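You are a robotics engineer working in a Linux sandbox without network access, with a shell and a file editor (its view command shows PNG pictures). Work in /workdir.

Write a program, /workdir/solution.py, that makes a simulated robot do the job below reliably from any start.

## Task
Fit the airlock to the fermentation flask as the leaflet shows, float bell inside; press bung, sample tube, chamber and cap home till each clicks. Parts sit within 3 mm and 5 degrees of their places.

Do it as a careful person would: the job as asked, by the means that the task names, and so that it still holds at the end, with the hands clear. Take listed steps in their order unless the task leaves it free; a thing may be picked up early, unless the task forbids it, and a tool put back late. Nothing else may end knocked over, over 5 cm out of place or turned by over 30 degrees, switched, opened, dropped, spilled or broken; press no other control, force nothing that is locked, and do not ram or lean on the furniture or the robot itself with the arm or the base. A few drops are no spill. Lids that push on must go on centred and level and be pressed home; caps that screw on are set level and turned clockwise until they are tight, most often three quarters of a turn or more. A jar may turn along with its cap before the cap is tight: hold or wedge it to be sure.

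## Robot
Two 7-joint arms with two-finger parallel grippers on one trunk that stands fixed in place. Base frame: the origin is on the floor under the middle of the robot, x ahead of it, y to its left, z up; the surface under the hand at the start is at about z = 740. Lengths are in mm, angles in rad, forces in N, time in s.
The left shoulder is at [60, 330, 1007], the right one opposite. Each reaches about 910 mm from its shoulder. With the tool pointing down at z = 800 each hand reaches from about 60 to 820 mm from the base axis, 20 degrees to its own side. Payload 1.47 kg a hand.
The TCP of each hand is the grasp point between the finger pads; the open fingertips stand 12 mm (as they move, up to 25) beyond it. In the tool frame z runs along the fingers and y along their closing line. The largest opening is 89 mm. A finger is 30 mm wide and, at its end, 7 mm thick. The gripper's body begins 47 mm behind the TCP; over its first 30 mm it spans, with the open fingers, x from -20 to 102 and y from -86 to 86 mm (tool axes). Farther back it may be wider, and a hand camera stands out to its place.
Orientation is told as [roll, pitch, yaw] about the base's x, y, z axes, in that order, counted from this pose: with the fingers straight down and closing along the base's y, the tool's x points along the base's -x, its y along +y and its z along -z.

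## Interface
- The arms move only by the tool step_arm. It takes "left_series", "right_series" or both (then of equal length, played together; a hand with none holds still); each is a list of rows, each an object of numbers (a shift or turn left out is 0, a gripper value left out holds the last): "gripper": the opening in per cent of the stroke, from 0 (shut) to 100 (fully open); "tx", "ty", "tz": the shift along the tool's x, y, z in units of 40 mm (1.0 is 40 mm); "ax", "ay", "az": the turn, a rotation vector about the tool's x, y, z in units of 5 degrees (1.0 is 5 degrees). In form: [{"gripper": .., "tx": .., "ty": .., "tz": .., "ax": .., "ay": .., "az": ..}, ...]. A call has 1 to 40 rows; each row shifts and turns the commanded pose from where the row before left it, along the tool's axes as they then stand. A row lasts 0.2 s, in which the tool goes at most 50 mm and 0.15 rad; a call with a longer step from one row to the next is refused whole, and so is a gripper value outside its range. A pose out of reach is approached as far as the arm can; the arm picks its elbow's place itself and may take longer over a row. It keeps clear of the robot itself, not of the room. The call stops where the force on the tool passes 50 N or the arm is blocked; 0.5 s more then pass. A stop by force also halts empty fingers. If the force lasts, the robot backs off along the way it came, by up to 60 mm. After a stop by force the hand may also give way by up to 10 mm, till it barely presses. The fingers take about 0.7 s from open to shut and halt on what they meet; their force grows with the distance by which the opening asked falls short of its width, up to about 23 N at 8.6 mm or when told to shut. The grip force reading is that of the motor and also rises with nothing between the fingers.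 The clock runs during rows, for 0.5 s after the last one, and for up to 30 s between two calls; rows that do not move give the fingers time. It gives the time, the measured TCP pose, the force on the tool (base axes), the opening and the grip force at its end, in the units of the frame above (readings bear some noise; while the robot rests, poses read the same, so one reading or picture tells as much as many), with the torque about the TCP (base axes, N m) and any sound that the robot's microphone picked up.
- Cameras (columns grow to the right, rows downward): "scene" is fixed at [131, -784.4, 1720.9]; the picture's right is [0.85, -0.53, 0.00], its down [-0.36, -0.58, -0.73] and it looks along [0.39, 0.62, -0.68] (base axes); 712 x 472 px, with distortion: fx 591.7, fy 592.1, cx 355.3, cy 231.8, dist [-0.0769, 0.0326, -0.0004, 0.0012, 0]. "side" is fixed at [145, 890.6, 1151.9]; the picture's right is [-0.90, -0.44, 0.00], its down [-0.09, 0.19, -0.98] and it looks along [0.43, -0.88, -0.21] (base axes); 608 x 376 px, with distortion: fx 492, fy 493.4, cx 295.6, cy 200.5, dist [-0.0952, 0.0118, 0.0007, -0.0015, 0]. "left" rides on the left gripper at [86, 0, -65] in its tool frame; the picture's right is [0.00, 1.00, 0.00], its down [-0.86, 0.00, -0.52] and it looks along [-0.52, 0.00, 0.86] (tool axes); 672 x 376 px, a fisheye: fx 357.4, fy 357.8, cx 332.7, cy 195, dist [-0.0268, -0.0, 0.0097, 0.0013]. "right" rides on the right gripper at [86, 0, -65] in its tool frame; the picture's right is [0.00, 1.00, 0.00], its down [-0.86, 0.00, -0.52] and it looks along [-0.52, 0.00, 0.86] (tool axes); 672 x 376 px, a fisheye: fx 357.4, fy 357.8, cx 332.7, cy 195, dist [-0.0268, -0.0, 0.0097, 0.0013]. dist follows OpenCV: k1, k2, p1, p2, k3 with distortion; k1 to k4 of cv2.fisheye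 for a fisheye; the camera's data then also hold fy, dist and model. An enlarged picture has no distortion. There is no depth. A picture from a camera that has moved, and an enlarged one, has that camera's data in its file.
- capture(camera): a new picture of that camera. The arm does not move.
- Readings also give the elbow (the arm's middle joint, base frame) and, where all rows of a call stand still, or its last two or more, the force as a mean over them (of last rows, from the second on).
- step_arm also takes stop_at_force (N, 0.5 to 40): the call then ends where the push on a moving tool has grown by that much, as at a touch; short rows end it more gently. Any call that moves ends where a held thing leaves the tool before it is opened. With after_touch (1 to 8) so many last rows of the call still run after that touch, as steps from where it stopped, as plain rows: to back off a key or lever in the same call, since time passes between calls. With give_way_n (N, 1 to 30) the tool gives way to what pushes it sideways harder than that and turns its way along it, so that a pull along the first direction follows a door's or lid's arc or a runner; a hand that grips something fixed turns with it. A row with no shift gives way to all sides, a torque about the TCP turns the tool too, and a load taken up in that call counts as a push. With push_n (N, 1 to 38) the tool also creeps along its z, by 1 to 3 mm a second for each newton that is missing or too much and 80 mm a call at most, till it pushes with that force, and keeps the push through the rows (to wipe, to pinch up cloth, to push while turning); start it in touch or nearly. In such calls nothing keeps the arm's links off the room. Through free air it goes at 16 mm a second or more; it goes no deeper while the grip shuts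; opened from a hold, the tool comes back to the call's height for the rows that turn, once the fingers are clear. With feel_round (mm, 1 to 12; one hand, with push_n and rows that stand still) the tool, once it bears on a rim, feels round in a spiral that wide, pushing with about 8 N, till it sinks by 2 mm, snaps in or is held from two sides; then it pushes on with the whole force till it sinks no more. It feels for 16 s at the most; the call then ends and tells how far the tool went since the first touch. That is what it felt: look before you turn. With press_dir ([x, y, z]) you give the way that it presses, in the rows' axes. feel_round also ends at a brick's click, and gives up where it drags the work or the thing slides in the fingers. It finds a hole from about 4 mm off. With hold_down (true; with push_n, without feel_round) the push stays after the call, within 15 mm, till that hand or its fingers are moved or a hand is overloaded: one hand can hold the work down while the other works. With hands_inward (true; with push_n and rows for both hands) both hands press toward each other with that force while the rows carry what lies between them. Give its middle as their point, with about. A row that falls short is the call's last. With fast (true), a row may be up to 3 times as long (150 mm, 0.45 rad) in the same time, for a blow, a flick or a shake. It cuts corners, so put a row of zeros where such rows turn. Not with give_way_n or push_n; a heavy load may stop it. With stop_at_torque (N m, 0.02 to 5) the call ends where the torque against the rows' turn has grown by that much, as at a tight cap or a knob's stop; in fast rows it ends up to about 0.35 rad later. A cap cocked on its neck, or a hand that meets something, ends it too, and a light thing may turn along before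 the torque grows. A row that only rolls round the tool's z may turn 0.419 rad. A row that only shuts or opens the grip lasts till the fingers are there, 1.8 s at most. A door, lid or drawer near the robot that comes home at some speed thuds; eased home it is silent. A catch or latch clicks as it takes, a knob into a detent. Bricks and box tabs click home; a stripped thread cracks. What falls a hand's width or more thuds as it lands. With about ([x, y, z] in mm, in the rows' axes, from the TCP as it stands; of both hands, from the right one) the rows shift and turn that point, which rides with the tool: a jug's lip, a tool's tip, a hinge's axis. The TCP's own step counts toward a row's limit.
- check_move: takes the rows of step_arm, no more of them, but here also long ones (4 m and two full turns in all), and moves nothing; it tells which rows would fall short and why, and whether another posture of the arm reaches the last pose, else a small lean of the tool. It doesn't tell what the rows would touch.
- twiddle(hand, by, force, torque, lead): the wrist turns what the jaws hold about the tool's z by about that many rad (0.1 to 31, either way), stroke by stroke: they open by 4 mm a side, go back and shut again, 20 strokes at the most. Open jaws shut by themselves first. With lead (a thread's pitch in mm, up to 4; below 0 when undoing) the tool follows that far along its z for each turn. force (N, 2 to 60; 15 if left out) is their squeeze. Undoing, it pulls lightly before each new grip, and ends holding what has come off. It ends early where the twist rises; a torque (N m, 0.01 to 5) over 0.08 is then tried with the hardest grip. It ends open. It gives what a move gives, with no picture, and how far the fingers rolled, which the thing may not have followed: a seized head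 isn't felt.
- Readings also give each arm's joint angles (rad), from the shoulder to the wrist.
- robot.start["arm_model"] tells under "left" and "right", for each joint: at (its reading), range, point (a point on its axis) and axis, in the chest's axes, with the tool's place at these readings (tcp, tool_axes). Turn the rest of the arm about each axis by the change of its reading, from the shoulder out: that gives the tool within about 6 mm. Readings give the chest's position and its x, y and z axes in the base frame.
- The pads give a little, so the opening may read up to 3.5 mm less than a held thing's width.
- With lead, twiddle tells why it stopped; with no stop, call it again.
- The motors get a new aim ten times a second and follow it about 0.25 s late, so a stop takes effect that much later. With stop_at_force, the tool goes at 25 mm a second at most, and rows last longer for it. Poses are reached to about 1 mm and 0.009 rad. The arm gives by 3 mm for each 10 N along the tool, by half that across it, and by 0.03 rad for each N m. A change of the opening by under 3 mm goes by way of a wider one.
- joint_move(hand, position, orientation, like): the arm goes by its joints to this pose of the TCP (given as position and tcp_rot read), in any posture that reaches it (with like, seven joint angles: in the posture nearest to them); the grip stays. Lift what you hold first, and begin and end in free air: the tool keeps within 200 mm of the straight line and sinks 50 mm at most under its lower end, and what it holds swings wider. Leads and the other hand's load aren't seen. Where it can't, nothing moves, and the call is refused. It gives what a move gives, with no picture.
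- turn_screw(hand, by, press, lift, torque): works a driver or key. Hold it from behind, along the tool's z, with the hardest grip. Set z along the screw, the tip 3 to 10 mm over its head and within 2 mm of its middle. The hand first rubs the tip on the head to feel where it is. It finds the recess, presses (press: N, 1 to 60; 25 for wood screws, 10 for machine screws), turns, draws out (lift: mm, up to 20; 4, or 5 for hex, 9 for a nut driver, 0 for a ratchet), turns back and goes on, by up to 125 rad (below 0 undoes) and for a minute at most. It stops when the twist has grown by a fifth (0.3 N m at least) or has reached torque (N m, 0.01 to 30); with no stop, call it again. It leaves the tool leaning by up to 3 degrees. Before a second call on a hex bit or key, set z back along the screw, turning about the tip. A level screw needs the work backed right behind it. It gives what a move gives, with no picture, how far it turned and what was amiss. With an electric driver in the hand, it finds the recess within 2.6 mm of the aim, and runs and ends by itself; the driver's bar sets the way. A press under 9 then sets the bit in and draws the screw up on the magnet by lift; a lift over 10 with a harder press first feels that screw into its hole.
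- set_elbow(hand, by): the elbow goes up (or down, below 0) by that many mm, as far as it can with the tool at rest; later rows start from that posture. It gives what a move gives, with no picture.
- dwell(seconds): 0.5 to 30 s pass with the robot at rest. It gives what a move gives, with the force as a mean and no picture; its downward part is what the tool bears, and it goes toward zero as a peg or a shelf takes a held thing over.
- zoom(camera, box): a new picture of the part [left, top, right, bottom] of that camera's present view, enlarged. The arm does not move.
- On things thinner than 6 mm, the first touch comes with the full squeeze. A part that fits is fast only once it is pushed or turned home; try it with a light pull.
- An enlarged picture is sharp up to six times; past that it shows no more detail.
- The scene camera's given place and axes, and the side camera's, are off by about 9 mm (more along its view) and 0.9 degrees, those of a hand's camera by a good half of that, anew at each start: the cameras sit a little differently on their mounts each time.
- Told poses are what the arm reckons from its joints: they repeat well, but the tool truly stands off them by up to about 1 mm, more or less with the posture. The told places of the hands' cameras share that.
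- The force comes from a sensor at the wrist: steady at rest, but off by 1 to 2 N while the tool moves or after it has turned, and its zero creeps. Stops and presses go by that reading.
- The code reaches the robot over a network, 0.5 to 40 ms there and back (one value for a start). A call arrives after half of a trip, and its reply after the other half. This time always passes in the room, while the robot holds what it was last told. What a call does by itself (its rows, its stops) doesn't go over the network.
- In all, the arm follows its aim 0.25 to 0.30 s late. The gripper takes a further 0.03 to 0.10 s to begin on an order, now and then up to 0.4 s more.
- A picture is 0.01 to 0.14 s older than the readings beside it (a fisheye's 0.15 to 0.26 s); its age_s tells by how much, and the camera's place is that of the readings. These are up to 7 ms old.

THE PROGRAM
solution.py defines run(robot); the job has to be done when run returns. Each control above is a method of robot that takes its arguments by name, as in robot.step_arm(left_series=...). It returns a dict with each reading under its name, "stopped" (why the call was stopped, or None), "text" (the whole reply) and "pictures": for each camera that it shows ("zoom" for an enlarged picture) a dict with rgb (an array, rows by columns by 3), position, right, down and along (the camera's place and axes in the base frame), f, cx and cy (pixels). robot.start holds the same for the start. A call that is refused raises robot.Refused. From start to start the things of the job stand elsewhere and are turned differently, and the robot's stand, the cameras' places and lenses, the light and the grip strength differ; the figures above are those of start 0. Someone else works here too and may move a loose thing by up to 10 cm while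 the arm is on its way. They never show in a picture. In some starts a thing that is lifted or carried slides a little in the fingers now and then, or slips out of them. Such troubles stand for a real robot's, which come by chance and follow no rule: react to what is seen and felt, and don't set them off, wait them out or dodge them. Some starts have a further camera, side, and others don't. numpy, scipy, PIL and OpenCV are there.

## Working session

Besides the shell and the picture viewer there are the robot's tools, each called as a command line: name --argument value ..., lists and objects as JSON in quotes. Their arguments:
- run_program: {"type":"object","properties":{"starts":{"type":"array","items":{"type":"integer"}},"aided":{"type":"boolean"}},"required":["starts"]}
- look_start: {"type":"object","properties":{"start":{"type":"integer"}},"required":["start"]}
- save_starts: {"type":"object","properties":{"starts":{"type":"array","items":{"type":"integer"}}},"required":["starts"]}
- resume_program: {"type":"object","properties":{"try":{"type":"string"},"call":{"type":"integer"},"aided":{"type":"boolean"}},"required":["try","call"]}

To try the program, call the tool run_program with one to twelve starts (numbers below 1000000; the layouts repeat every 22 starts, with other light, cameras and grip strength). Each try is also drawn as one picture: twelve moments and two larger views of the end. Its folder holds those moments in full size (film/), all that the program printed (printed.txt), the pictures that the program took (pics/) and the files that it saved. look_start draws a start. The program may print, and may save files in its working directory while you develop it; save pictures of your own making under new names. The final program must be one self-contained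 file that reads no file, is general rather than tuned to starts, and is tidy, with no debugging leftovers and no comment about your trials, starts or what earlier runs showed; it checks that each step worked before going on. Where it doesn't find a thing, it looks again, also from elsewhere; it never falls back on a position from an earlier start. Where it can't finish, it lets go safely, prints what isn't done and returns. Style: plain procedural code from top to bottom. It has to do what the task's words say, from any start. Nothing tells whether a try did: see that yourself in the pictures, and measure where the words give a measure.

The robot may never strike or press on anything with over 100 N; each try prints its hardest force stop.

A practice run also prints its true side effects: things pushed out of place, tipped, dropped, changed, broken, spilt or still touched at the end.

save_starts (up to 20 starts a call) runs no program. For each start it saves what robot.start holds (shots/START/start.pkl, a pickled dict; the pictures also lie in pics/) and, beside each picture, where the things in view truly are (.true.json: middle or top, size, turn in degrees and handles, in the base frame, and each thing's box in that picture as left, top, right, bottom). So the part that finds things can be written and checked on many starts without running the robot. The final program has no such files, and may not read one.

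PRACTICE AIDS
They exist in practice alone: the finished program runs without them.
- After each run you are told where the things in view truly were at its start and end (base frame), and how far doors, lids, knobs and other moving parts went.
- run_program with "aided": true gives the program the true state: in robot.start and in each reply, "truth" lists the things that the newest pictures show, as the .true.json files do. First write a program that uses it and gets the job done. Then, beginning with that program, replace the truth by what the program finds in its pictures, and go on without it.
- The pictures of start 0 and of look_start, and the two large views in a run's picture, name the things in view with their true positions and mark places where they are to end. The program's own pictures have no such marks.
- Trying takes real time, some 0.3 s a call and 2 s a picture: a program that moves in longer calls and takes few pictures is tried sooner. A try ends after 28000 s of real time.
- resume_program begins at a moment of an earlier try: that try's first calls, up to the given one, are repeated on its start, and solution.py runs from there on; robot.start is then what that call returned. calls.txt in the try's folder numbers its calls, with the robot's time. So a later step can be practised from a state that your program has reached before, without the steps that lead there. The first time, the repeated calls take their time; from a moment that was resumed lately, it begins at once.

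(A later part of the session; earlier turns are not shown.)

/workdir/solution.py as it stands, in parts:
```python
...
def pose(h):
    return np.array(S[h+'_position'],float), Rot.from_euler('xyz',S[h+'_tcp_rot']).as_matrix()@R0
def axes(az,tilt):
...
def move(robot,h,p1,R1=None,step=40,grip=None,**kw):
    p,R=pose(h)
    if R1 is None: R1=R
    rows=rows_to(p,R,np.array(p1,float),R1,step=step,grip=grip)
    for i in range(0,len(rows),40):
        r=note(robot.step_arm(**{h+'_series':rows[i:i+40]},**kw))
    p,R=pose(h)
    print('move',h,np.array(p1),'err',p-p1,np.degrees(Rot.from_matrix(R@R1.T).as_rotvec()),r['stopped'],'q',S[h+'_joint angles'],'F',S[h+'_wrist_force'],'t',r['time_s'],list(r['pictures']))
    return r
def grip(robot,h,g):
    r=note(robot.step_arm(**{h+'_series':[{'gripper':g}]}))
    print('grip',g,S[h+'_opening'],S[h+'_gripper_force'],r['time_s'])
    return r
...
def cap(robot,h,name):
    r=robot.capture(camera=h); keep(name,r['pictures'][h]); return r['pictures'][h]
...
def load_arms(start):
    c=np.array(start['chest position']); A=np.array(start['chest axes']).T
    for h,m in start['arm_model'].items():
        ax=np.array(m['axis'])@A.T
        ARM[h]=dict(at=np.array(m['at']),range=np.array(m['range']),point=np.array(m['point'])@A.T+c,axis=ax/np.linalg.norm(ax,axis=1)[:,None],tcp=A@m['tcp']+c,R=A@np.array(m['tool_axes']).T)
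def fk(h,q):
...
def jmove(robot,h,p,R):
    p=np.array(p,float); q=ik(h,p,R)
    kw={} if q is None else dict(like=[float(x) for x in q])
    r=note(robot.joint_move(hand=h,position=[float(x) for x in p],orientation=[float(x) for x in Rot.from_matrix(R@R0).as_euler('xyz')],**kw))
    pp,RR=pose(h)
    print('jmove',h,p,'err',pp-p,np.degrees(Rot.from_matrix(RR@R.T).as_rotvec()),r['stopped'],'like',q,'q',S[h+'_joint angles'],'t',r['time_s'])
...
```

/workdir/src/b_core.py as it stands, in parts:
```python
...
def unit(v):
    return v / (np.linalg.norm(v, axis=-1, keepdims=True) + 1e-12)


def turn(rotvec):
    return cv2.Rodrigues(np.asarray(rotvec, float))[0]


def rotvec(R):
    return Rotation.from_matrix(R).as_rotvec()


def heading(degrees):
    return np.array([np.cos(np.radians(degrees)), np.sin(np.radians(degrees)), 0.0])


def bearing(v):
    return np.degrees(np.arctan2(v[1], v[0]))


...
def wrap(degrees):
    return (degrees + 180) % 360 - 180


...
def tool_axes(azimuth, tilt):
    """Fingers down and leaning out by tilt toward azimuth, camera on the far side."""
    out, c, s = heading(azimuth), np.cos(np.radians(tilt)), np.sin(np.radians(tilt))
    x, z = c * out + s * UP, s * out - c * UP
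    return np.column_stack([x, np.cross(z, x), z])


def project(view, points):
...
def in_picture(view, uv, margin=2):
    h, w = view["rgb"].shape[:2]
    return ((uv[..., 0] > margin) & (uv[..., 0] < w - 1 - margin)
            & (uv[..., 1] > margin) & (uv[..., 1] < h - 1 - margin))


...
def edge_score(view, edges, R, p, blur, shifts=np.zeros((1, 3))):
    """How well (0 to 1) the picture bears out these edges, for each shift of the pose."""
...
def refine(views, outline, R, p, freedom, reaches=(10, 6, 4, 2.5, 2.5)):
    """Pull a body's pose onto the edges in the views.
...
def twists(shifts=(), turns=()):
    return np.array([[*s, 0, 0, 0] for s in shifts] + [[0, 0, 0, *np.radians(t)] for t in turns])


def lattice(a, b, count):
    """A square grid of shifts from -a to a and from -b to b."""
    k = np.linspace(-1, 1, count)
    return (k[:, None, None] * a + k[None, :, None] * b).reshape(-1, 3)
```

View /workdir/dev/m.png

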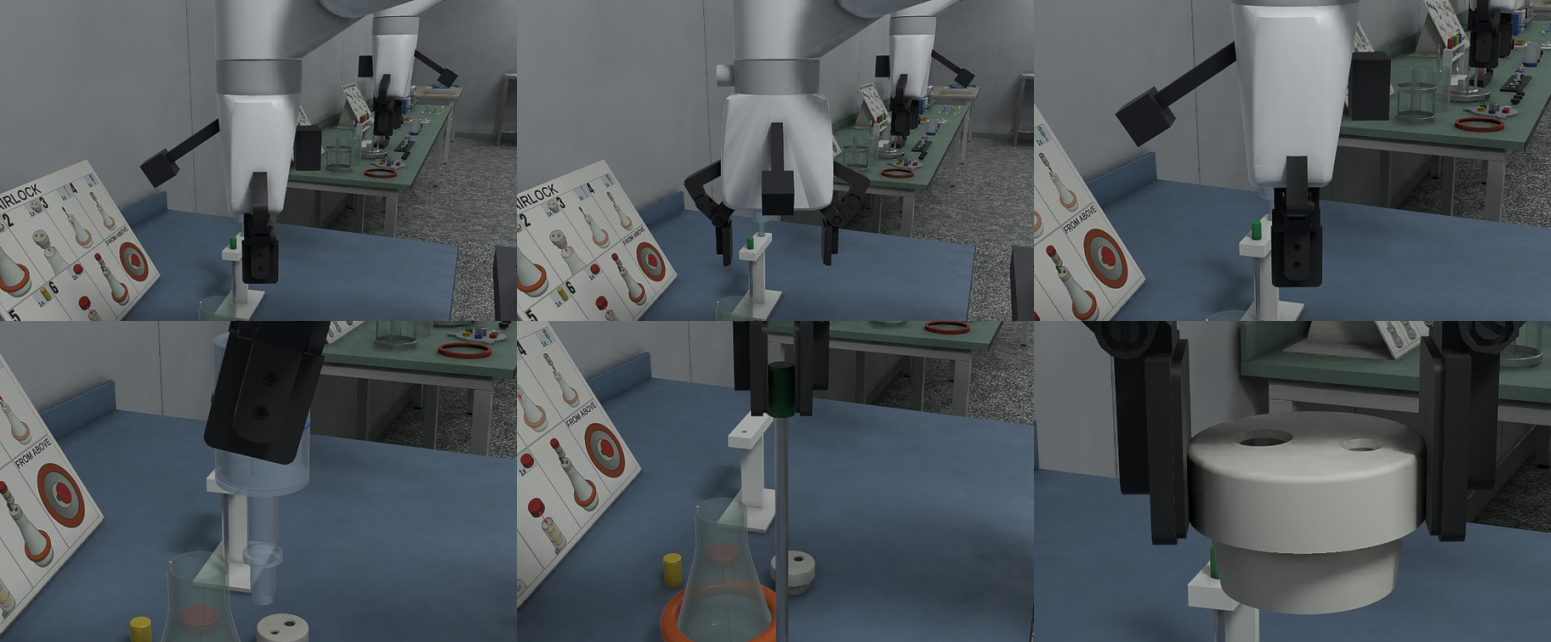

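```bash
cd /workdir && cat > src/a_head.py <<'EOF'
"""Fits an airlock to a fermentation flask: bung, sample tube, chamber, float bell, cap.

The hand cameras find each thing by its colour and fit its outline to the edges in an enlarged
picture. A pose is (R, p) in the base frame, in mm. A thing's own frame lies in the middle of its
top, with z up along its axis.
"""
import cv2
import numpy as np
from scipy.spatial import cKDTree
from scipy.spatial.transform import Rotation

HANDS = ("left", "right")
SIDE = {"left": 1, "right": -1}
UP = np.array([0.0, 0.0, 1.0])
UPRIGHT = np.eye(3)
TABLE = 740.0
FAINT_EDGE = 0.012

# Round things as (radius, height) from the top down, and further circles as (x, radius, height).
PROFILE = {
    "flask": [(25, 0), (25, -35), (47, -110), (64.5, -116), (64.5, -124), (52, -165)],
    "bung": [(24.8, 0), (26, -1.2), (26, -16), (20.9, -16), (19.8, -32)],
    "tube": [(5.3, 0), (6.1, -0.8), (6.1, -22), (3, -22), (3, -142), (2, -144)],
    "chamber": [(17.5, 0), (17.5, -56), (6, -58), (6, -84), (7.5, -84), (7.5, -86), (5, -86),
                (3.5, -104)],
    "bell": [(9.5, 0), (10.5, -1), (10.5, -35)],
    "cap": [(19.8, 0), (21, -1.2), (21, -13)]}
CIRCLES = {
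    "bung": [(-12.5, 4.7, 0), (-12.5, 3.2, -1.5), (10, 6.7, 0), (10, 5.2, -1.5)],
    "chamber": [(0, 15.2, 0), (0, 17.5, -34)]}
RING_RADIUS, RING_THICKNESS, RING_HEIGHT = 56.0, 8.5, -120.0
# The stand's bar, post and foot as opposite corners, and how far its holes lie from its middle.
STAND = np.array([[(-52, -16, -14), (52, 16, 0)], [(-8, -16, -127), (8, 16, -14)],
                  [(-60, -35, -135), (60, 35, -127)]], float)
STAND_HOLE = 35.0

# The hand camera's nominal place and axes, and edges of the open +y finger, in the tool frame.
CAMERA_PLACE = np.array([86.4, 0.0, -64.7])
CAMERA_AXES = np.array([[0, -0.85609, -0.51683], [1, 0, 0], [0, -0.51683, 0.85609]])
FINGER_EDGES = np.array([[(15.71, 51.41, -2.5), (15.58, 51.48, 6.5)],
                         [(7.73, 58.38, -17.5), (7.81, 58.23, -2.5)],
                         [(14.73, 48.2, 10.47), (14.73, 50.8, 10.47)],
                         [(9.2, 44.52, 10.73), (-10.8, 44.48, 10.58)],
                         [(-14.92, 44.48, 4.5), (-15.01, 44.52, -13.5)]])
STROKE = 89.0

READINGS = {}   # the robot's newest readings
SOUNDS = []     # what the microphone has picked up
ARMS = {}       # hand: its kinematic model
CAMERAS = {}    # hand: its camera's lens and true mount
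PLACES = {}     # thing: its pose where it was last seen
HELD = {}       # hand: (thing, its pose in the tool frame)
CLUTTER = []    # points that fill whatever else stands on the table


class Trouble(Exception):
    """A step did not work."""
EOF
cat > src/c_shapes.py <<'EOF'


# ------------------------------------------------------------------ shapes

def spokes(count):
    a = np.linspace(0, 2 * np.pi, count, endpoint=False)
    return np.column_stack([np.cos(a), np.sin(a), 0 * a])


def segments(ends, count):
    """Points along straight edges, and their tangents."""
    k = ((np.arange(count) + 0.5) / count)[:, None, None]
    points = ends[:, 0] * (1 - k) + ends[:, 1] * k
    return points.reshape(-1, 3), np.tile(unit(ends[:, 1] - ends[:, 0]), (count, 1))


def length_of(name):
    return -STAND[2, 0, 2] if name == "stand" else -PROFILE[name][-1][1]


def radius_of(name):
    return STAND[2, 1, 0] if name == "stand" else max(r for r, _ in PROFILE[name])


def fingertip(opening):
    """How far the fingertips stand beyond the TCP."""
    return 25.3 - 54 * (1 - np.cos(np.arcsin(opening / 114.3 - 0.12)))


def finger_boxes(opening):
    y, tip = opening / 2, fingertip(opening)
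    boxes = np.array([[(-16, y - 0.3, tip - 60), (16, y + 9, tip + 0.5)],
                      [(-10, y, tip - 60), (10, y + 16, tip - 10)],
                      [(-14, y - 5, -75), (14, y + 30, tip - 40)]])
    return np.vstack([boxes, boxes * [1, -1, 1]])


def behind_boxes(boxes, eye, points):
    t = (boxes[:, :, None] - eye) / (points - eye + 1e-9)
    return (t.min(axis=1).max(axis=-1) < np.minimum(t.max(axis=1).min(axis=-1), 1) - 1e-3).any(0)


def behind(name, eye, points):
    """Which points the thing hides from the eye, all in the thing's frame."""
    if name == "stand":
        return behind_boxes(STAND, eye, points)
    hidden, ray = np.zeros(len(points), bool), points - eye + 1e-9
    nearest = -(ray[:, :2] @ eye[:2]) / (ray[:, :2] ** 2).sum(axis=1)
    for (r0, z0), (r1, z1) in zip(PROFILE[name], PROFILE[name][1:]):
        if z0 > z1:
            ends = (np.array([[z0 - 0.1], [z1 + 0.1]]) - eye[2]) / ray[:, 2]
            t0, t1 = np.clip(np.sort(ends, axis=0), 0, 1)
            passing = eye[:2] + np.clip(nearest, t0, t1)[:, None] * ray[:, :2]
            hidden |= (t1 > t0) & (np.linalg.norm(passing, axis=1) < min(r0, r1) - 0.1)
    return hidden


def round_edges(name, eye, spacing):
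    """The circles of a round thing and its flanks as the eye sees them."""
    profile, edges = PROFILE[name], []
    for x, r, z in [(0, r, z) for r, z in profile] + CIRCLES.get(name, []):
        out = spokes(int(2 * np.pi * r / spacing) + 4)
        edges.append((out * r + [x, 0, z], np.cross(UP, out)))
    for (r0, z0), (r1, z1) in zip(profile, profile[1:]):
        if z0 - z1 > 3:
            cosine = (r0 + (r1 - r0) / (z1 - z0) * (eye[2] - z0)) / (np.hypot(*eye[:2]) + 1e-9)
            for sign in (-1, 1) if abs(cosine) < 1 else ():
                out = heading(bearing(eye) + sign * np.degrees(np.arccos(cosine)))
                steep = np.hypot(*eye[:2]) / np.linalg.norm(eye - z1 * UP)
                edges.append(segments(np.array([[r0 * out + z0 * UP, r1 * out + z1 * UP]]),
                                      int((z0 - z1) * steep / spacing) + 1))
    return edges


def ring_edges(eye, spacing):
    out = spokes(int(2 * np.pi * RING_RADIUS / spacing))
    core = RING_RADIUS * out + RING_HEIGHT * UP
    a, b = ((eye - core) * out).sum(axis=1), eye[2] - RING_HEIGHT
    edges = []
    for sign in (-1, 1):
        t = np.arctan2(b, a) + sign * np.arccos(RING_THICKNESS / np.hypot(a, b))
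        points = core + RING_THICKNESS * (np.cos(t)[:, None] * out + np.sin(t)[:, None] * UP)
        edges.append((points, np.cross(UP, out)))
    return edges


def stand_edges(spacing):
    edges = []
    for box, along in ((STAND[0], 0), (STAND[0], 1), (STAND[1], 2), (STAND[2], 0), (STAND[2], 1)):
        corners = [(i, j, k) for i in (0, 1) for j in (0, 1) for k in (0, 1)]
        ends = [[box[c, range(3)] for c in corners if c[along] == end] for end in (0, 1)]
        edges.append(segments(np.stack(ends, 1), int(np.ptp(box[:, along]) / spacing)))
    return edges


def outline(name, view, R, p, count=60):
    """The edges of a thing that show in a view, as points and tangents in its own frame."""
    eye, spacing = (view["eye"] - p) @ R, 2 * np.pi * radius_of(name) / count
    if name == "stand":
        edges = stand_edges(spacing)
    else:
        edges = ring_edges(eye, spacing) if name == "flask" else round_edges(name, eye, spacing)
    points, tangents = (np.vstack(e) for e in zip(*edges))
    world = points @ R.T + p
    seen = in_picture(view, project(view, world))
    if name not in ("flask", "chamber"):
        seen &= ~behind(name, eye, points)
    tool, tcp = view["tool"]
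    seen &= ~behind_boxes(view["fingers"], (view["eye"] - tcp) @ tool, (world - tcp) @ tool)
    for other, (Ro, po) in view["things"].items():
        if other not in (name, "flask") and (name, other) != ("bell", "chamber"):
            seen &= ~behind(other, (view["eye"] - po) @ Ro, (world - po) @ Ro)
    return points[seen], tangents[seen]


def skin(name, spacing=3.0):
    """Points all over a thing's surface, in its own frame."""
    if name == "stand":
        grids = [np.meshgrid(*(np.linspace(a, b, int((b - a) / spacing) + 2) for a, b in box.T))
                 for box in STAND]
        return np.vstack([np.stack(grid, -1).reshape(-1, 3) for grid in grids])
    profile, points = np.array([(0, 0)] + PROFILE[name] + [(0, -length_of(name))], float), []
    for a, b in zip(profile, profile[1:]):
        for r, z in np.linspace(a, b, int(np.linalg.norm(b - a) / spacing) + 2):
            points.append(spokes(int(2 * np.pi * r / spacing) + 1) * r + z * UP)
    return np.vstack(points)
EOF
cat > src/d_robot.py <<'EOF'


# --------------------------------------------------------------- kinematics

def load_robot(start):
    READINGS.update(start)
    chest, axes = np.array(start["chest position"]), np.array(start["chest axes"])
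    for hand in HANDS:
        model, lens = start["arm_model"][hand], start["pictures"][hand]
        ARMS[hand] = dict(
            at=np.array(model["at"]), range=np.array(model["range"]),
            point=model["point"] @ axes + chest, axis=unit(model["axis"] @ axes),
            tcp=model["tcp"] @ axes + chest,
            tool=Rotation.from_matrix((model["tool_axes"] @ axes).T).as_matrix())
        CAMERAS[hand] = dict(eye=CAMERA_PLACE, axes=CAMERA_AXES, rgb=lens["rgb"],
                             focal=np.array([lens["f"], lens["fy"]]), dist=np.array(lens["dist"]),
                             centre=np.array([lens["cx"], lens["cy"]]))


def arm_frames(hand, q):
    """Tool axes, TCP, joint places and joint axes for a batch of postures."""
    arm, points, axes = ARMS[hand], [], []
    R, t = np.tile(np.eye(3), (len(q), 1, 1)), np.zeros((len(q), 3))
    for point, axis, change in zip(arm["point"], arm["axis"], (q - arm["at"]).T):
        points.append(R @ point + t)
        axes.append(R @ axis)
        R = R @ Rotation.from_rotvec(change[:, None] * axis).as_matrix()
        t = points[-1] - R @ point
    return R @ arm["tool"], R @ arm["tcp"] + t, np.stack(points, 1), np.stack(axes, 1)


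def postures(hand, R, p, seed=None):
    """Joint angles for a batch of tool poses, and whether each pose is reached."""
    arm = ARMS[hand]
    q = np.tile([0, 0.2, 0, 1.5, 0, 0.9, 0] if seed is None else np.zeros(7), (len(p), 1))
    if seed is None:
        out = (p - 200 * R[:, :, 2] - arm["point"][0]).T
        q[:, 0] = arm["axis"][0, 2] * np.arctan2(out[1], out[0])
        _, _, _, axes = arm_frames(hand, q)
        across = arm_frames(hand, q)[0][:, :, 1]
        q[:, 6] = np.arctan2((np.cross(across, R[:, :, 1]) * axes[:, 6]).sum(axis=1),
                             (across * R[:, :, 1]).sum(axis=1))
    else:
        q = q + seed
    ease = np.array([1, 1, 0.3, 1, 1, 1, 1])
    for _ in range(25):
        tool, tcp, points, axes = arm_frames(hand, q)
        miss = np.hstack([(p - tcp) / 300, rotvec(R @ tool.transpose(0, 2, 1))])
        J = np.dstack([np.cross(axes, tcp[:, None] - points) / 300, axes]) * ease[:, None]
        gain = np.linalg.solve(J.transpose(0, 2, 1) @ J + 1e-3 * np.eye(6), miss[..., None])
        step = (J @ gain)[..., 0] * ease
        step /= np.maximum(np.abs(step).max(axis=1, keepdims=True) / 0.4, 1)
        q = np.clip(q + step, arm["range"][:, 0] + 0.1, arm["range"][:, 1] - 0.1)
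    return q, np.linalg.norm(miss, axis=1) < 3e-3


def strain(q):
    """A cost for postures near the arm's limits, its full stretch or its wrist's dead point."""
    return (np.maximum(0.9 - q[..., 3], 0) * 4 + np.maximum(q[..., 3] - 2.7, 0) * 4
            + np.maximum(0.4 - q[..., 5], 0) * 4 + 0.2 * q[..., 4] ** 2 + 0.05 * q[..., 6] ** 2
            + np.maximum(np.abs(q[..., 6]) - 2.4, 0) * 4)


# ---------------------------------------------------------------- clearance

def obstacles(*without):
    clouds = [skin(name) @ R.T + p for name, (R, p) in PLACES.items() if name not in without]
    return cKDTree(np.vstack(clouds + CLUTTER + [np.zeros((1, 3))]))


def hand_balls(opening):
    """Balls (x, y, z, radius) that cover the fingers, and balls that cover the rest of the hand."""
    y, tip = opening / 2, fingertip(opening)
    fingers = [(x, y + 3.5, tip - back, 3.5) for x in (-12, -4, 4, 12) for back in (3, 11, 20)]
    fingers += [(x, y + 7, tip - back, 9) for x in (-7, 7) for back in (22, 36)]
    body = [(0, y + 12, tip - 50, 17), (0, 35 + 0.39 * opening, -67, 19), (0, 28, -72, 29),
            (0, 20, -105, 38), (0, 14, -140, 44), (0, 0, -180, 50), (0, 0, -225, 52),
            (-46, 0, -96, 26), (-46, 0, -120, 26), (94, 0, -78, 26), (60, 0, -100, 14)]
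    return [np.vstack([balls, np.multiply(balls, [1, -1, 1, 1])]) for balls in (fingers, body)]


def load_balls(name, R, p):
    profile = np.array(PROFILE[name], float)
    depth = np.linspace(0, length_of(name), 12)
    radius = np.interp(depth, -profile[:, 1], profile[:, 0])
    return np.column_stack([p - depth[:, None] * R[:, 2], np.maximum(radius, 8)])


def gap(tree, centres, radii):
    free = tree.query(centres, distance_upper_bound=160, eps=0.05)[0]
    return (np.minimum(free, centres[..., 2] - TABLE) - radii).min(axis=-1)


def clearances(hand, q, opening, tree, load=None):
    """For each posture, the room round the fingers with their load and round the rest of the arm."""
    R, p, joints, _ = arm_frames(hand, q)
    fingers, body = hand_balls(opening)
    if load is not None:
        fingers = np.vstack([fingers, load_balls(*load)])
    fingers_gap, body_gap = (gap(tree, b[:, :3] @ R.transpose(0, 2, 1) + p[:, None], b[:, 3])
                             for b in (fingers, body))
    k = np.linspace(0, 1, 6)[:, None]
    forearm = joints[:, None, 3] * k + joints[:, None, 5] * (1 - k)
    wrist = (joints[:, None, 5] + p[:, None] - 230 * R[:, None, :, 2]) / 2
    return fingers_gap, np.minimum(body_gap, gap(tree, np.hstack([forearm, wrist]), 62))


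# ------------------------------------------------------------------- motion

def act(robot, control, **arguments):
    reply = getattr(robot, control)(**arguments)
    READINGS.update(reply)
    SOUNDS.append(str(reply.get("heard")))
    return reply


def tool_pose(hand):
    R = Rotation.from_euler("xyz", READINGS[hand + "_tcp_rot"]).as_matrix() * [-1, 1, -1]
    return R, np.array(READINGS[hand + "_position"], float)


def force_on(hand):
    return np.array(READINGS[hand + "_wrist_force"], float)


def follow(robot, hand, poses, guard=None):
    """Play the steps from each pose to the next. Returns whether the guard felt a touch."""
    rows = []
    for (R0, p0), (R1, p1) in zip(poses, poses[1:]):
        row = np.r_[(p1 - p0) @ R0 / 40, np.degrees(rotvec(R0.T @ R1)) / 5]
        rows.append(dict(zip(("tx", "ty", "tz", "ax", "ay", "az"), row.tolist())))
    options = dict(stop_at_force=guard) if guard else {}
    rows += [] if guard else [{}]
    for k in range(0, len(rows), 40):
        stopped = act(robot, "step_arm", **{hand + "_series": rows[k:k + 40]}, **options)["stopped"]
        if stopped and "as was asked" in stopped:
            return True
        if stopped:
            raise Trouble(stopped)
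    return False


def move(robot, hand, R, p, pace=25, guard=None):
    """Go straight to a pose, by pace mm a row."""
    R0, p0 = tool_pose(hand)
    spin = rotvec(R @ R0.T)
    count = int(max(np.linalg.norm(p - p0) / pace, np.linalg.norm(spin) / 0.1)) + 1
    poses = [(turn(k * spin) @ R0, p0 + k * (p - p0)) for k in np.linspace(0, 1, count + 1)]
    return follow(robot, hand, poses, guard)


def shift(robot, hand, by, pace=25, guard=None):
    R, p = tool_pose(hand)
    return move(robot, hand, R, p + by, pace, guard)


def settle(robot, hand, R, p, within=0.6):
    """Take up what is left of the way to a pose close by."""
    for _ in range(4):
        now, at = tool_pose(hand)
        if np.linalg.norm(at - p) < within and np.linalg.norm(rotvec(R @ now.T)) < within / 100:
            return
        if np.linalg.norm(at - p) > 25:
            break
        move(robot, hand, R, p)
    if np.linalg.norm(tool_pose(hand)[1] - p) > 2 + within:
        raise Trouble("the arm does not reach its aim")


def set_fingers(robot, hand, opening):
    act(robot, "step_arm", **{hand + "_series": [dict(gripper=min(100 * opening / STROKE, 100))]})


def change_posture(robot, hand, R, p, q):
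    orientation = Rotation.from_matrix(R * [-1, 1, -1]).as_euler("xyz")
    stopped = act(robot, "joint_move", hand=hand, position=p.tolist(),
                  orientation=orientation.tolist(), like=q.tolist())["stopped"]
    if stopped:
        raise Trouble(stopped)


def ways_up(hand, R, p, seed):
    """Postures at a pose and at places above it, some drawn in toward the shoulder."""
    inward = unit((ARMS[hand]["point"][0] - p) * [1, 1, 0])
    offsets = [(0, 0), (50, 0), (110, 0), (180, 0), (260, 0), (340, 0), (60, 70), (150, 70),
               (250, 110), (350, 150)]
    places = np.array([p + rise * UP + pull * inward for rise, pull in offsets])
    q, reached = postures(hand, np.tile(R, (len(places), 1, 1)), places, seed)
    if not reached[0]:
        raise Trouble("a pose is out of reach")
    return q[reached & (places[:, 2] < max(1230, p[2] + 1))]


def leg_costs(hand, starts, ends, tree, least):
    """The cost of going by the joints from each of starts to each of ends."""
    k = np.linspace(0, 1, 14 if len(starts) > 1 and len(ends) > 1 else 8)[:, None]
    q = starts[:, None, None] * (1 - k) + ends[None, :, None] * k
    flat, shape = q.reshape(-1, 7), q.shape[:3]
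    room = np.minimum(*clearances(hand, flat, READINGS[hand + "_opening"], tree, HELD.get(hand)))
    steps = np.linalg.norm(np.diff(arm_frames(hand, flat)[1].reshape(*shape, 3), axis=2), axis=-1)
    crowding = (np.maximum(90 - room, 0) / 25) ** 2 + strain(flat)
    blocked = (room < least).reshape(shape).any(axis=2)
    return (steps.sum(axis=2) + 20) * (1 + crowding.reshape(shape).mean(axis=2)) + 1e6 * blocked


def travel(robot, hand, R, p):
    """Go to a pose through free air, up and over whatever stands in the way."""
    tree = obstacles()
    starts = ways_up(hand, *tool_pose(hand), np.array(READINGS[hand + "_joint angles"]))
    ends = ways_up(hand, R, p, postures(hand, R[None], p[None])[0][0])
    room = clearances(hand, np.array([starts[0], ends[0]]), READINGS[hand + "_opening"], tree,
                      HELD.get(hand))
    least = np.minimum(np.minimum(*room) - 3, 25)
    cost = (leg_costs(hand, starts[:1], starts, tree, least[0]).T
            + leg_costs(hand, starts, ends, tree, least.min())
            + leg_costs(hand, ends, ends[:1], tree, least[1]).T)
    if cost.min() >= 1e6:
        raise Trouble("there is no free way for the arm")
    i, j = np.unravel_index(cost.argmin(), cost.shape)
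    corners = np.array([starts[0], starts[i], ends[j], ends[0]])
    q = np.vstack([np.linspace(a, b, 60) for a, b in zip(corners, corners[1:])])
    axes, places = arm_frames(hand, q)[:2]
    turns = np.linalg.norm(rotvec(axes[1:] @ axes[:-1].transpose(0, 2, 1)), axis=1)
    rows = np.cumsum(np.r_[0, np.maximum(np.linalg.norm(np.diff(places, axis=0), axis=1) / 35,
                                         turns / 0.11)])
    pace = np.minimum(np.arange(int(rows[-1]) + 3) + 1, 3)
    marks = np.cumsum(np.r_[0, np.minimum(pace, pace[::-1])])
    q = np.column_stack([np.interp(marks / marks[-1] * rows[-1], rows, joint) for joint in q.T])
    follow(robot, hand, list(zip(*arm_frames(hand, q)[:2])))
    settle(robot, hand, R, p, within=2)


def park_pose(hand):
    return tool_axes(45 * SIDE[hand], 10), np.array([340, 590 * SIDE[hand], 1150.0])
EOF
cat > src/e_look.py <<'EOF'


# ------------------------------------------------------------------ cameras

def held_pose(hand):
    (tool, tcp), (_, R, p) = tool_pose(hand), HELD[hand]
    return tool @ R, tool @ p + tcp


def take_picture(robot, hand, box=None):
    """A view: the picture, where it was taken from, and what may hide things in it."""
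    camera = CAMERAS[hand]
    if box is None:
        picture = act(robot, "capture", camera=hand)["pictures"][hand]
        view = {key: camera[key] for key in ("focal", "centre", "dist")}
    else:
        picture = act(robot, "zoom", camera=hand, box=[int(v) for v in box])["pictures"]["zoom"]
        view = dict(focal=np.full(2, picture["f"]), dist=None,
                    centre=np.array([picture["cx"], picture["cy"]]))
    axes = np.column_stack([picture[key] for key in ("right", "down", "along")])
    tool = Rotation.from_matrix(axes @ CAMERA_AXES.T).as_matrix()
    tcp = picture["position"] - tool @ CAMERA_PLACE
    things = dict(PLACES)
    if hand in HELD:
        name, R, p = HELD[hand]
        things[name] = tool @ R, tool @ p + tcp
    return dict(view, rgb=picture["rgb"], eye=tool @ camera["eye"] + tcp, axes=tool @ camera["axes"],
                tool=(tool, tcp), fingers=finger_boxes(READINGS[hand + "_opening"]), things=things)


def close_up(robot, hand, points, margin):
    """An enlarged view of these points and of margin mm round them."""
    (tool, tcp), camera = tool_pose(hand), CAMERAS[hand]
    points = (points - tcp) @ tool
    uv = project(camera, points)
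    pad = margin * camera["focal"][0] / np.linalg.norm(points - camera["eye"], axis=1)[:, None]
    low, high = (uv - pad).min(axis=0), (uv + pad).max(axis=0)
    size = np.array(camera["rgb"].shape[1::-1])
    half = np.clip((high - low).max() / 2, 56, size[1] / 2)
    middle = np.clip((low + high) / 2, half, size - half)
    return take_picture(robot, hand, np.r_[middle - half, middle + half])


def calibrate_camera(robot, hand):
    """Find how the camera sits on its mount from where it sees the open fingers."""
    views = []
    for side, box in ((-1, (80, 226, 230, 376)), (1, (435, 226, 585, 376))):
        views.append(dict(take_picture(robot, hand, box), eye=CAMERA_PLACE, axes=CAMERA_AXES,
                          ends=FINGER_EDGES * [1, side, 1]))
    right, down, along = CAMERA_AXES.T
    shifts = np.vstack([lattice(14 * right, 14 * down, 29) + d * along for d in range(-24, 25, 3)])
    scores = sum(edge_score(view, segments(view["ends"], 5), UPRIGHT, np.zeros(3), 5, shifts)
                 for view in views)
    R, p, share = refine(views, lambda view, R, p: segments(view["ends"], 16), UPRIGHT,
                         shifts[scores.argmax()], twists(5 * np.eye(3), np.eye(3)),
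                         (14, 10, 6, 4, 2.5, 2.5, 2.5))
    if share > 0.75:
        CAMERAS[hand].update(eye=(CAMERA_PLACE - p) @ R, axes=R.T @ CAMERA_AXES)
    return share > 0.75
EOF
cat > dev/build.sh <<'EOF'
#!/bin/bash
cd /workdir; cat src/[a-z]_*.py "$@" > solution.py; python3 -c "import ast;ast.parse(open('solution.py').read())"; wc -l solution.py
EOF
chmod +x dev/build.sh
cat > dev/e2.py <<'EOF'

import pickle,time
np.set_printoptions(precision=2,suppress=True,linewidth=160)
LOG=[]
def keep(name,v,tr):
    v={k:x for k,x in v.items() if isinstance(k,str)}
    LOG.append((name,v,tr)); cv2.imwrite(f'{len(LOG):02d}_{name}.png',v['rgb'][:,:,::-1])
def run(robot):
    load_robot(robot.start)
    for h in HANDS:
        R,p=park_pose(h); change_posture(robot,h,R,p,postures(h,R[None],p[None])[0][0])
        print(h,READINGS[h+'_joint angles'])
    T={}
    for h in HANDS:
        R=tool_axes(0,31); travel(robot,h,R,np.array([620,200*SIDE[h],1200])-R@CAMERA_PLACE)
        print(calibrate_camera(robot,h),CAMERAS[h]['eye'],READINGS[h+'_joint angles'])
        v=take_picture(robot,h)
        for t in READINGS['truth']: T[t['name'].split()[-1] if t['name']!='sachet stand' else 'x']=t
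        if h=='left': travel(robot,h,*park_pose(h))
    r=robot.check_move(right_series=[dict(tx=10,tz=3),dict(tx=-8),dict(az=40)]); print({k:v for k,v in r.items() if k!='truth'})
    travel(robot,h,*park_pose(h))
    for n in list(PROFILE)+['stand']:
        t=T[n]; PLACES[n]=(turn(UP*np.radians(t['yaw'])),np.r_[t['centre'][:2],t['foot_top_z'][1]].astype(float))
    last=None
    for n in ['flask','bung','bell','cap','stand','chamber','tube']:
        Rn,pn=PLACES[n]; h='left' if pn[1]>0 else 'right'
        if last and last!=h: travel(robot,last,*park_pose(last))
        last=h; tree=obstacles(); c=pn-UP*min(length_of(n)/2,60 if n!='tube' else 10)
        b0=bearing(pn-ARMS[h]['point'][0]); dist=dict(flask=260,stand=280,chamber=190).get(n,170)
        for want_el,want_az in ((10,0),(40,-70),(40,70),(55,180)):
            opts=[]
            for az in range(-180,180,15):
                for el in (want_el,want_el-10,want_el+10):
                  for off in (-12,0,12):
                    for mode in (1,-1):
                        cam=c+dist*(heading(b0+az)*np.sin(np.radians(el))+UP*np.cos(np.radians(el)))
                        R=tool_axes(b0+az,31-el+off) if mode==1 else tool_axes(b0+az+180,31+el+off)
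                        opts.append((R,cam-R@CAMERA_PLACE,abs(wrap(az-want_az))/30+abs(el-want_el)/10+abs(off)/20))
            Rs,ps,cs=map(np.array,zip(*opts)); q,ok=postures(h,Rs,ps); g=np.minimum(*clearances(h,q,89,tree))
            cs=cs+strain(q)+1e3*(~ok|(g<25)|(ps[:,0]+Rs[:,0,2]*-60>780)|(ps[:,0]+Rs[:,0,0]*94>830)|(ps[:,0]-Rs[:,0,2]*250<260)); k=cs.argmin()
            if cs[k]>100: continue
            t0=time.process_time()
            try: travel(robot,h,Rs[k],ps[k])
            except Trouble as e: print('TROUBLE',e); continue
            print(n,h,round(cs[k],1),q[k],np.array(READINGS[h+'_joint angles'])-q[k],tool_pose(h)[1]-ps[k],round(time.process_time()-t0,2),READINGS['time_s'])
            pts=skin(n)[::20]; pts=pts[pts[:,2]>(-40 if n=='tube' else -999)]
            keep(n,close_up(robot,h,pts@Rn.T+pn,4),T[n])
    pickle.dump(LOG,open('log.pkl','wb'))
EOF
dev/build.sh dev/e2.py && python3 - <<'EOF'
import pickle,time,sys
sys.path.insert(0,'/workdir')
from solution import *
s=pickle.load(open('/workdir/shots/0/start.pkl','rb')); load_robot(s)
for h in HANDS:
    R,p=park_pose(h); print(postures(h,R[None],p[None]))
    Rs=np.array([tool_axes(a,t) for a in range(-180,180,15) for t in (0,10,20,30,40)]); ps=np.tile([650,-100,780.],(len(Rs),1))
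    t=time.time(); q,ok=postures(h,Rs,ps); print(time.time()-t, ok.reshape(-1,5).T*1, strain(q).reshape(-1,5).T.round(1))
print(s['left_position'],tool_pose('left'), arm_frames('left',np.array([s['left_joint angles']]))[:2])
EOF
```

```text
689 solution.py
(array([[-0.74, -0.44, -0.  ,  1.99, -0.01,  1.42,  0.04]]), array([ True]))
0.015938282012939453 [[0 0 0 0 0 0 0 0 0 0 0 0 0 0 0 0 0 0 0 0 0 0 0 0]
 [0 0 0 0 0 1 1 1 1 1 1 1 1 1 1 1 0 0 0 0 0 0 0 0]
 [0 0 0 0 0 1 1 1 1 1 1 1 1 1 1 1 0 0 0 0 0 0 0 0]
 [0 0 0 0 0 1 1 1 1 1 1 1 1 1 1 1 0 0 0 0 0 0 0 0]
 [0 0 0 0 0 1 1 1 1 1 1 1 1 1 1 1 0 0 0 0 0 0 0 0]] [[3.2 2.7 2.6 2.6 2.5 2.5 2.5 2.5 2.4 2.4 2.4 2.4 2.4 2.5 2.5 2.5 2.6 2.6 2.7 3.  4.1 5.1 5.1 4.3]
 [2.2 1.5 1.3 0.9 2.1 0.8 0.1 0.  0.  0.  0.  0.  0.  0.1 0.6 2.1 1.2 1.2 1.4 2.  3.1 4.  4.  3.3]
 [2.7 1.8 1.6 1.2 2.2 0.2 0.1 0.1 0.  0.  0.  0.  0.1 0.1 0.1 1.4 1.2 1.5 1.8 2.5 3.6 4.4 4.4 3.8]
 [2.9 2.1 1.9 1.5 2.4 0.2 0.2 0.2 0.3 0.7 0.7 0.4 0.1 0.2 0.2 1.5 1.4 1.8 2.1 2.7 3.8 4.8 4.8 4.1]
 [3.2 2.3 2.1 1.4 2.7 0.3 0.3 0.3 1.1 1.9 2.  1.3 0.3 0.3 0.3 2.  1.2 2.  3.4 3.  4.  4.8 4.8 4.2]]
(array([[-0.74, -0.44, -0.  ,  1.99, -0.01,  1.42,  0.04]]), array([ True]))
0.015333890914916992 [[1 0 0 1 1 1 1 1 1 1 1 1 1 1 1 1 1 1 1 1 1 1 1 1]
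 [1 0 0 1 1 1 1 1 1 1 1 1 1 1 1 1 1 1 1 1 1 1 1 1]
 [1 0 0 1 1 1 1 1 1 1 1 1 1 1 1 1 1 1 1 1 1 1 1 1]
 [0 0 0 0 0 1 1 1 1 1 1 1 1 1 1 1 1 1 1 1 1 1 1 0]
 [0 0 0 0 0 0 1 1 1 1 1 1 1 1 1 1 1 1 1 1 1 1 0 0]] [[1.9 2.7 2.7 1.7 0.6 0.2 0.2 0.1 0.1 0.1 0.  0.  0.  0.  0.  0.  0.  0.  0.1 0.1 0.1 0.2 0.3 0.7]
 [2.1 2.7 2.7 1.9 0.9 0.3 0.2 0.2 0.1 0.1 0.1 0.  0.  0.  0.  0.  0.  0.1 0.1 0.1 0.2 0.2 0.3 1.1]
 [2.9 4.  3.9 2.6 1.1 0.3 0.3 0.2 0.2 0.2 0.1 0.1 0.2 0.4 0.4 0.2 0.1 0.1 0.2 0.2 0.2 0.3 0.4 1.4]
 [3.2 3.7 3.7 3.  1.9 1.2 0.3 0.3 0.3 0.3 0.3 0.4 1.2 1.6 1.6 1.1 0.3 0.3 0.3 0.3 0.3 0.3 1.7 2.1]
 [3.5 4.1 4.1 3.3 2.3 1.2 0.8 0.3 0.3 0.4 0.5 0.7 1.8 2.8 2.8 1.6 0.5 0.4 0.4 0.3 0.3 1.2 1.3 2.5]]
[403.9, 535.2, 1083.1] (array([[-1.,  0., -0.],
       [-0.,  1., -0.],
       [-0.,  0., -1.]]), array([ 403.9,  535.2, 1083.1])) (array([[[-1.,  0., -0.],
        [ 0.,  1.,  0.],
        [ 0.,  0., -1.]]]), array([[ 403.62,  535.13, 1083.13]]))
```

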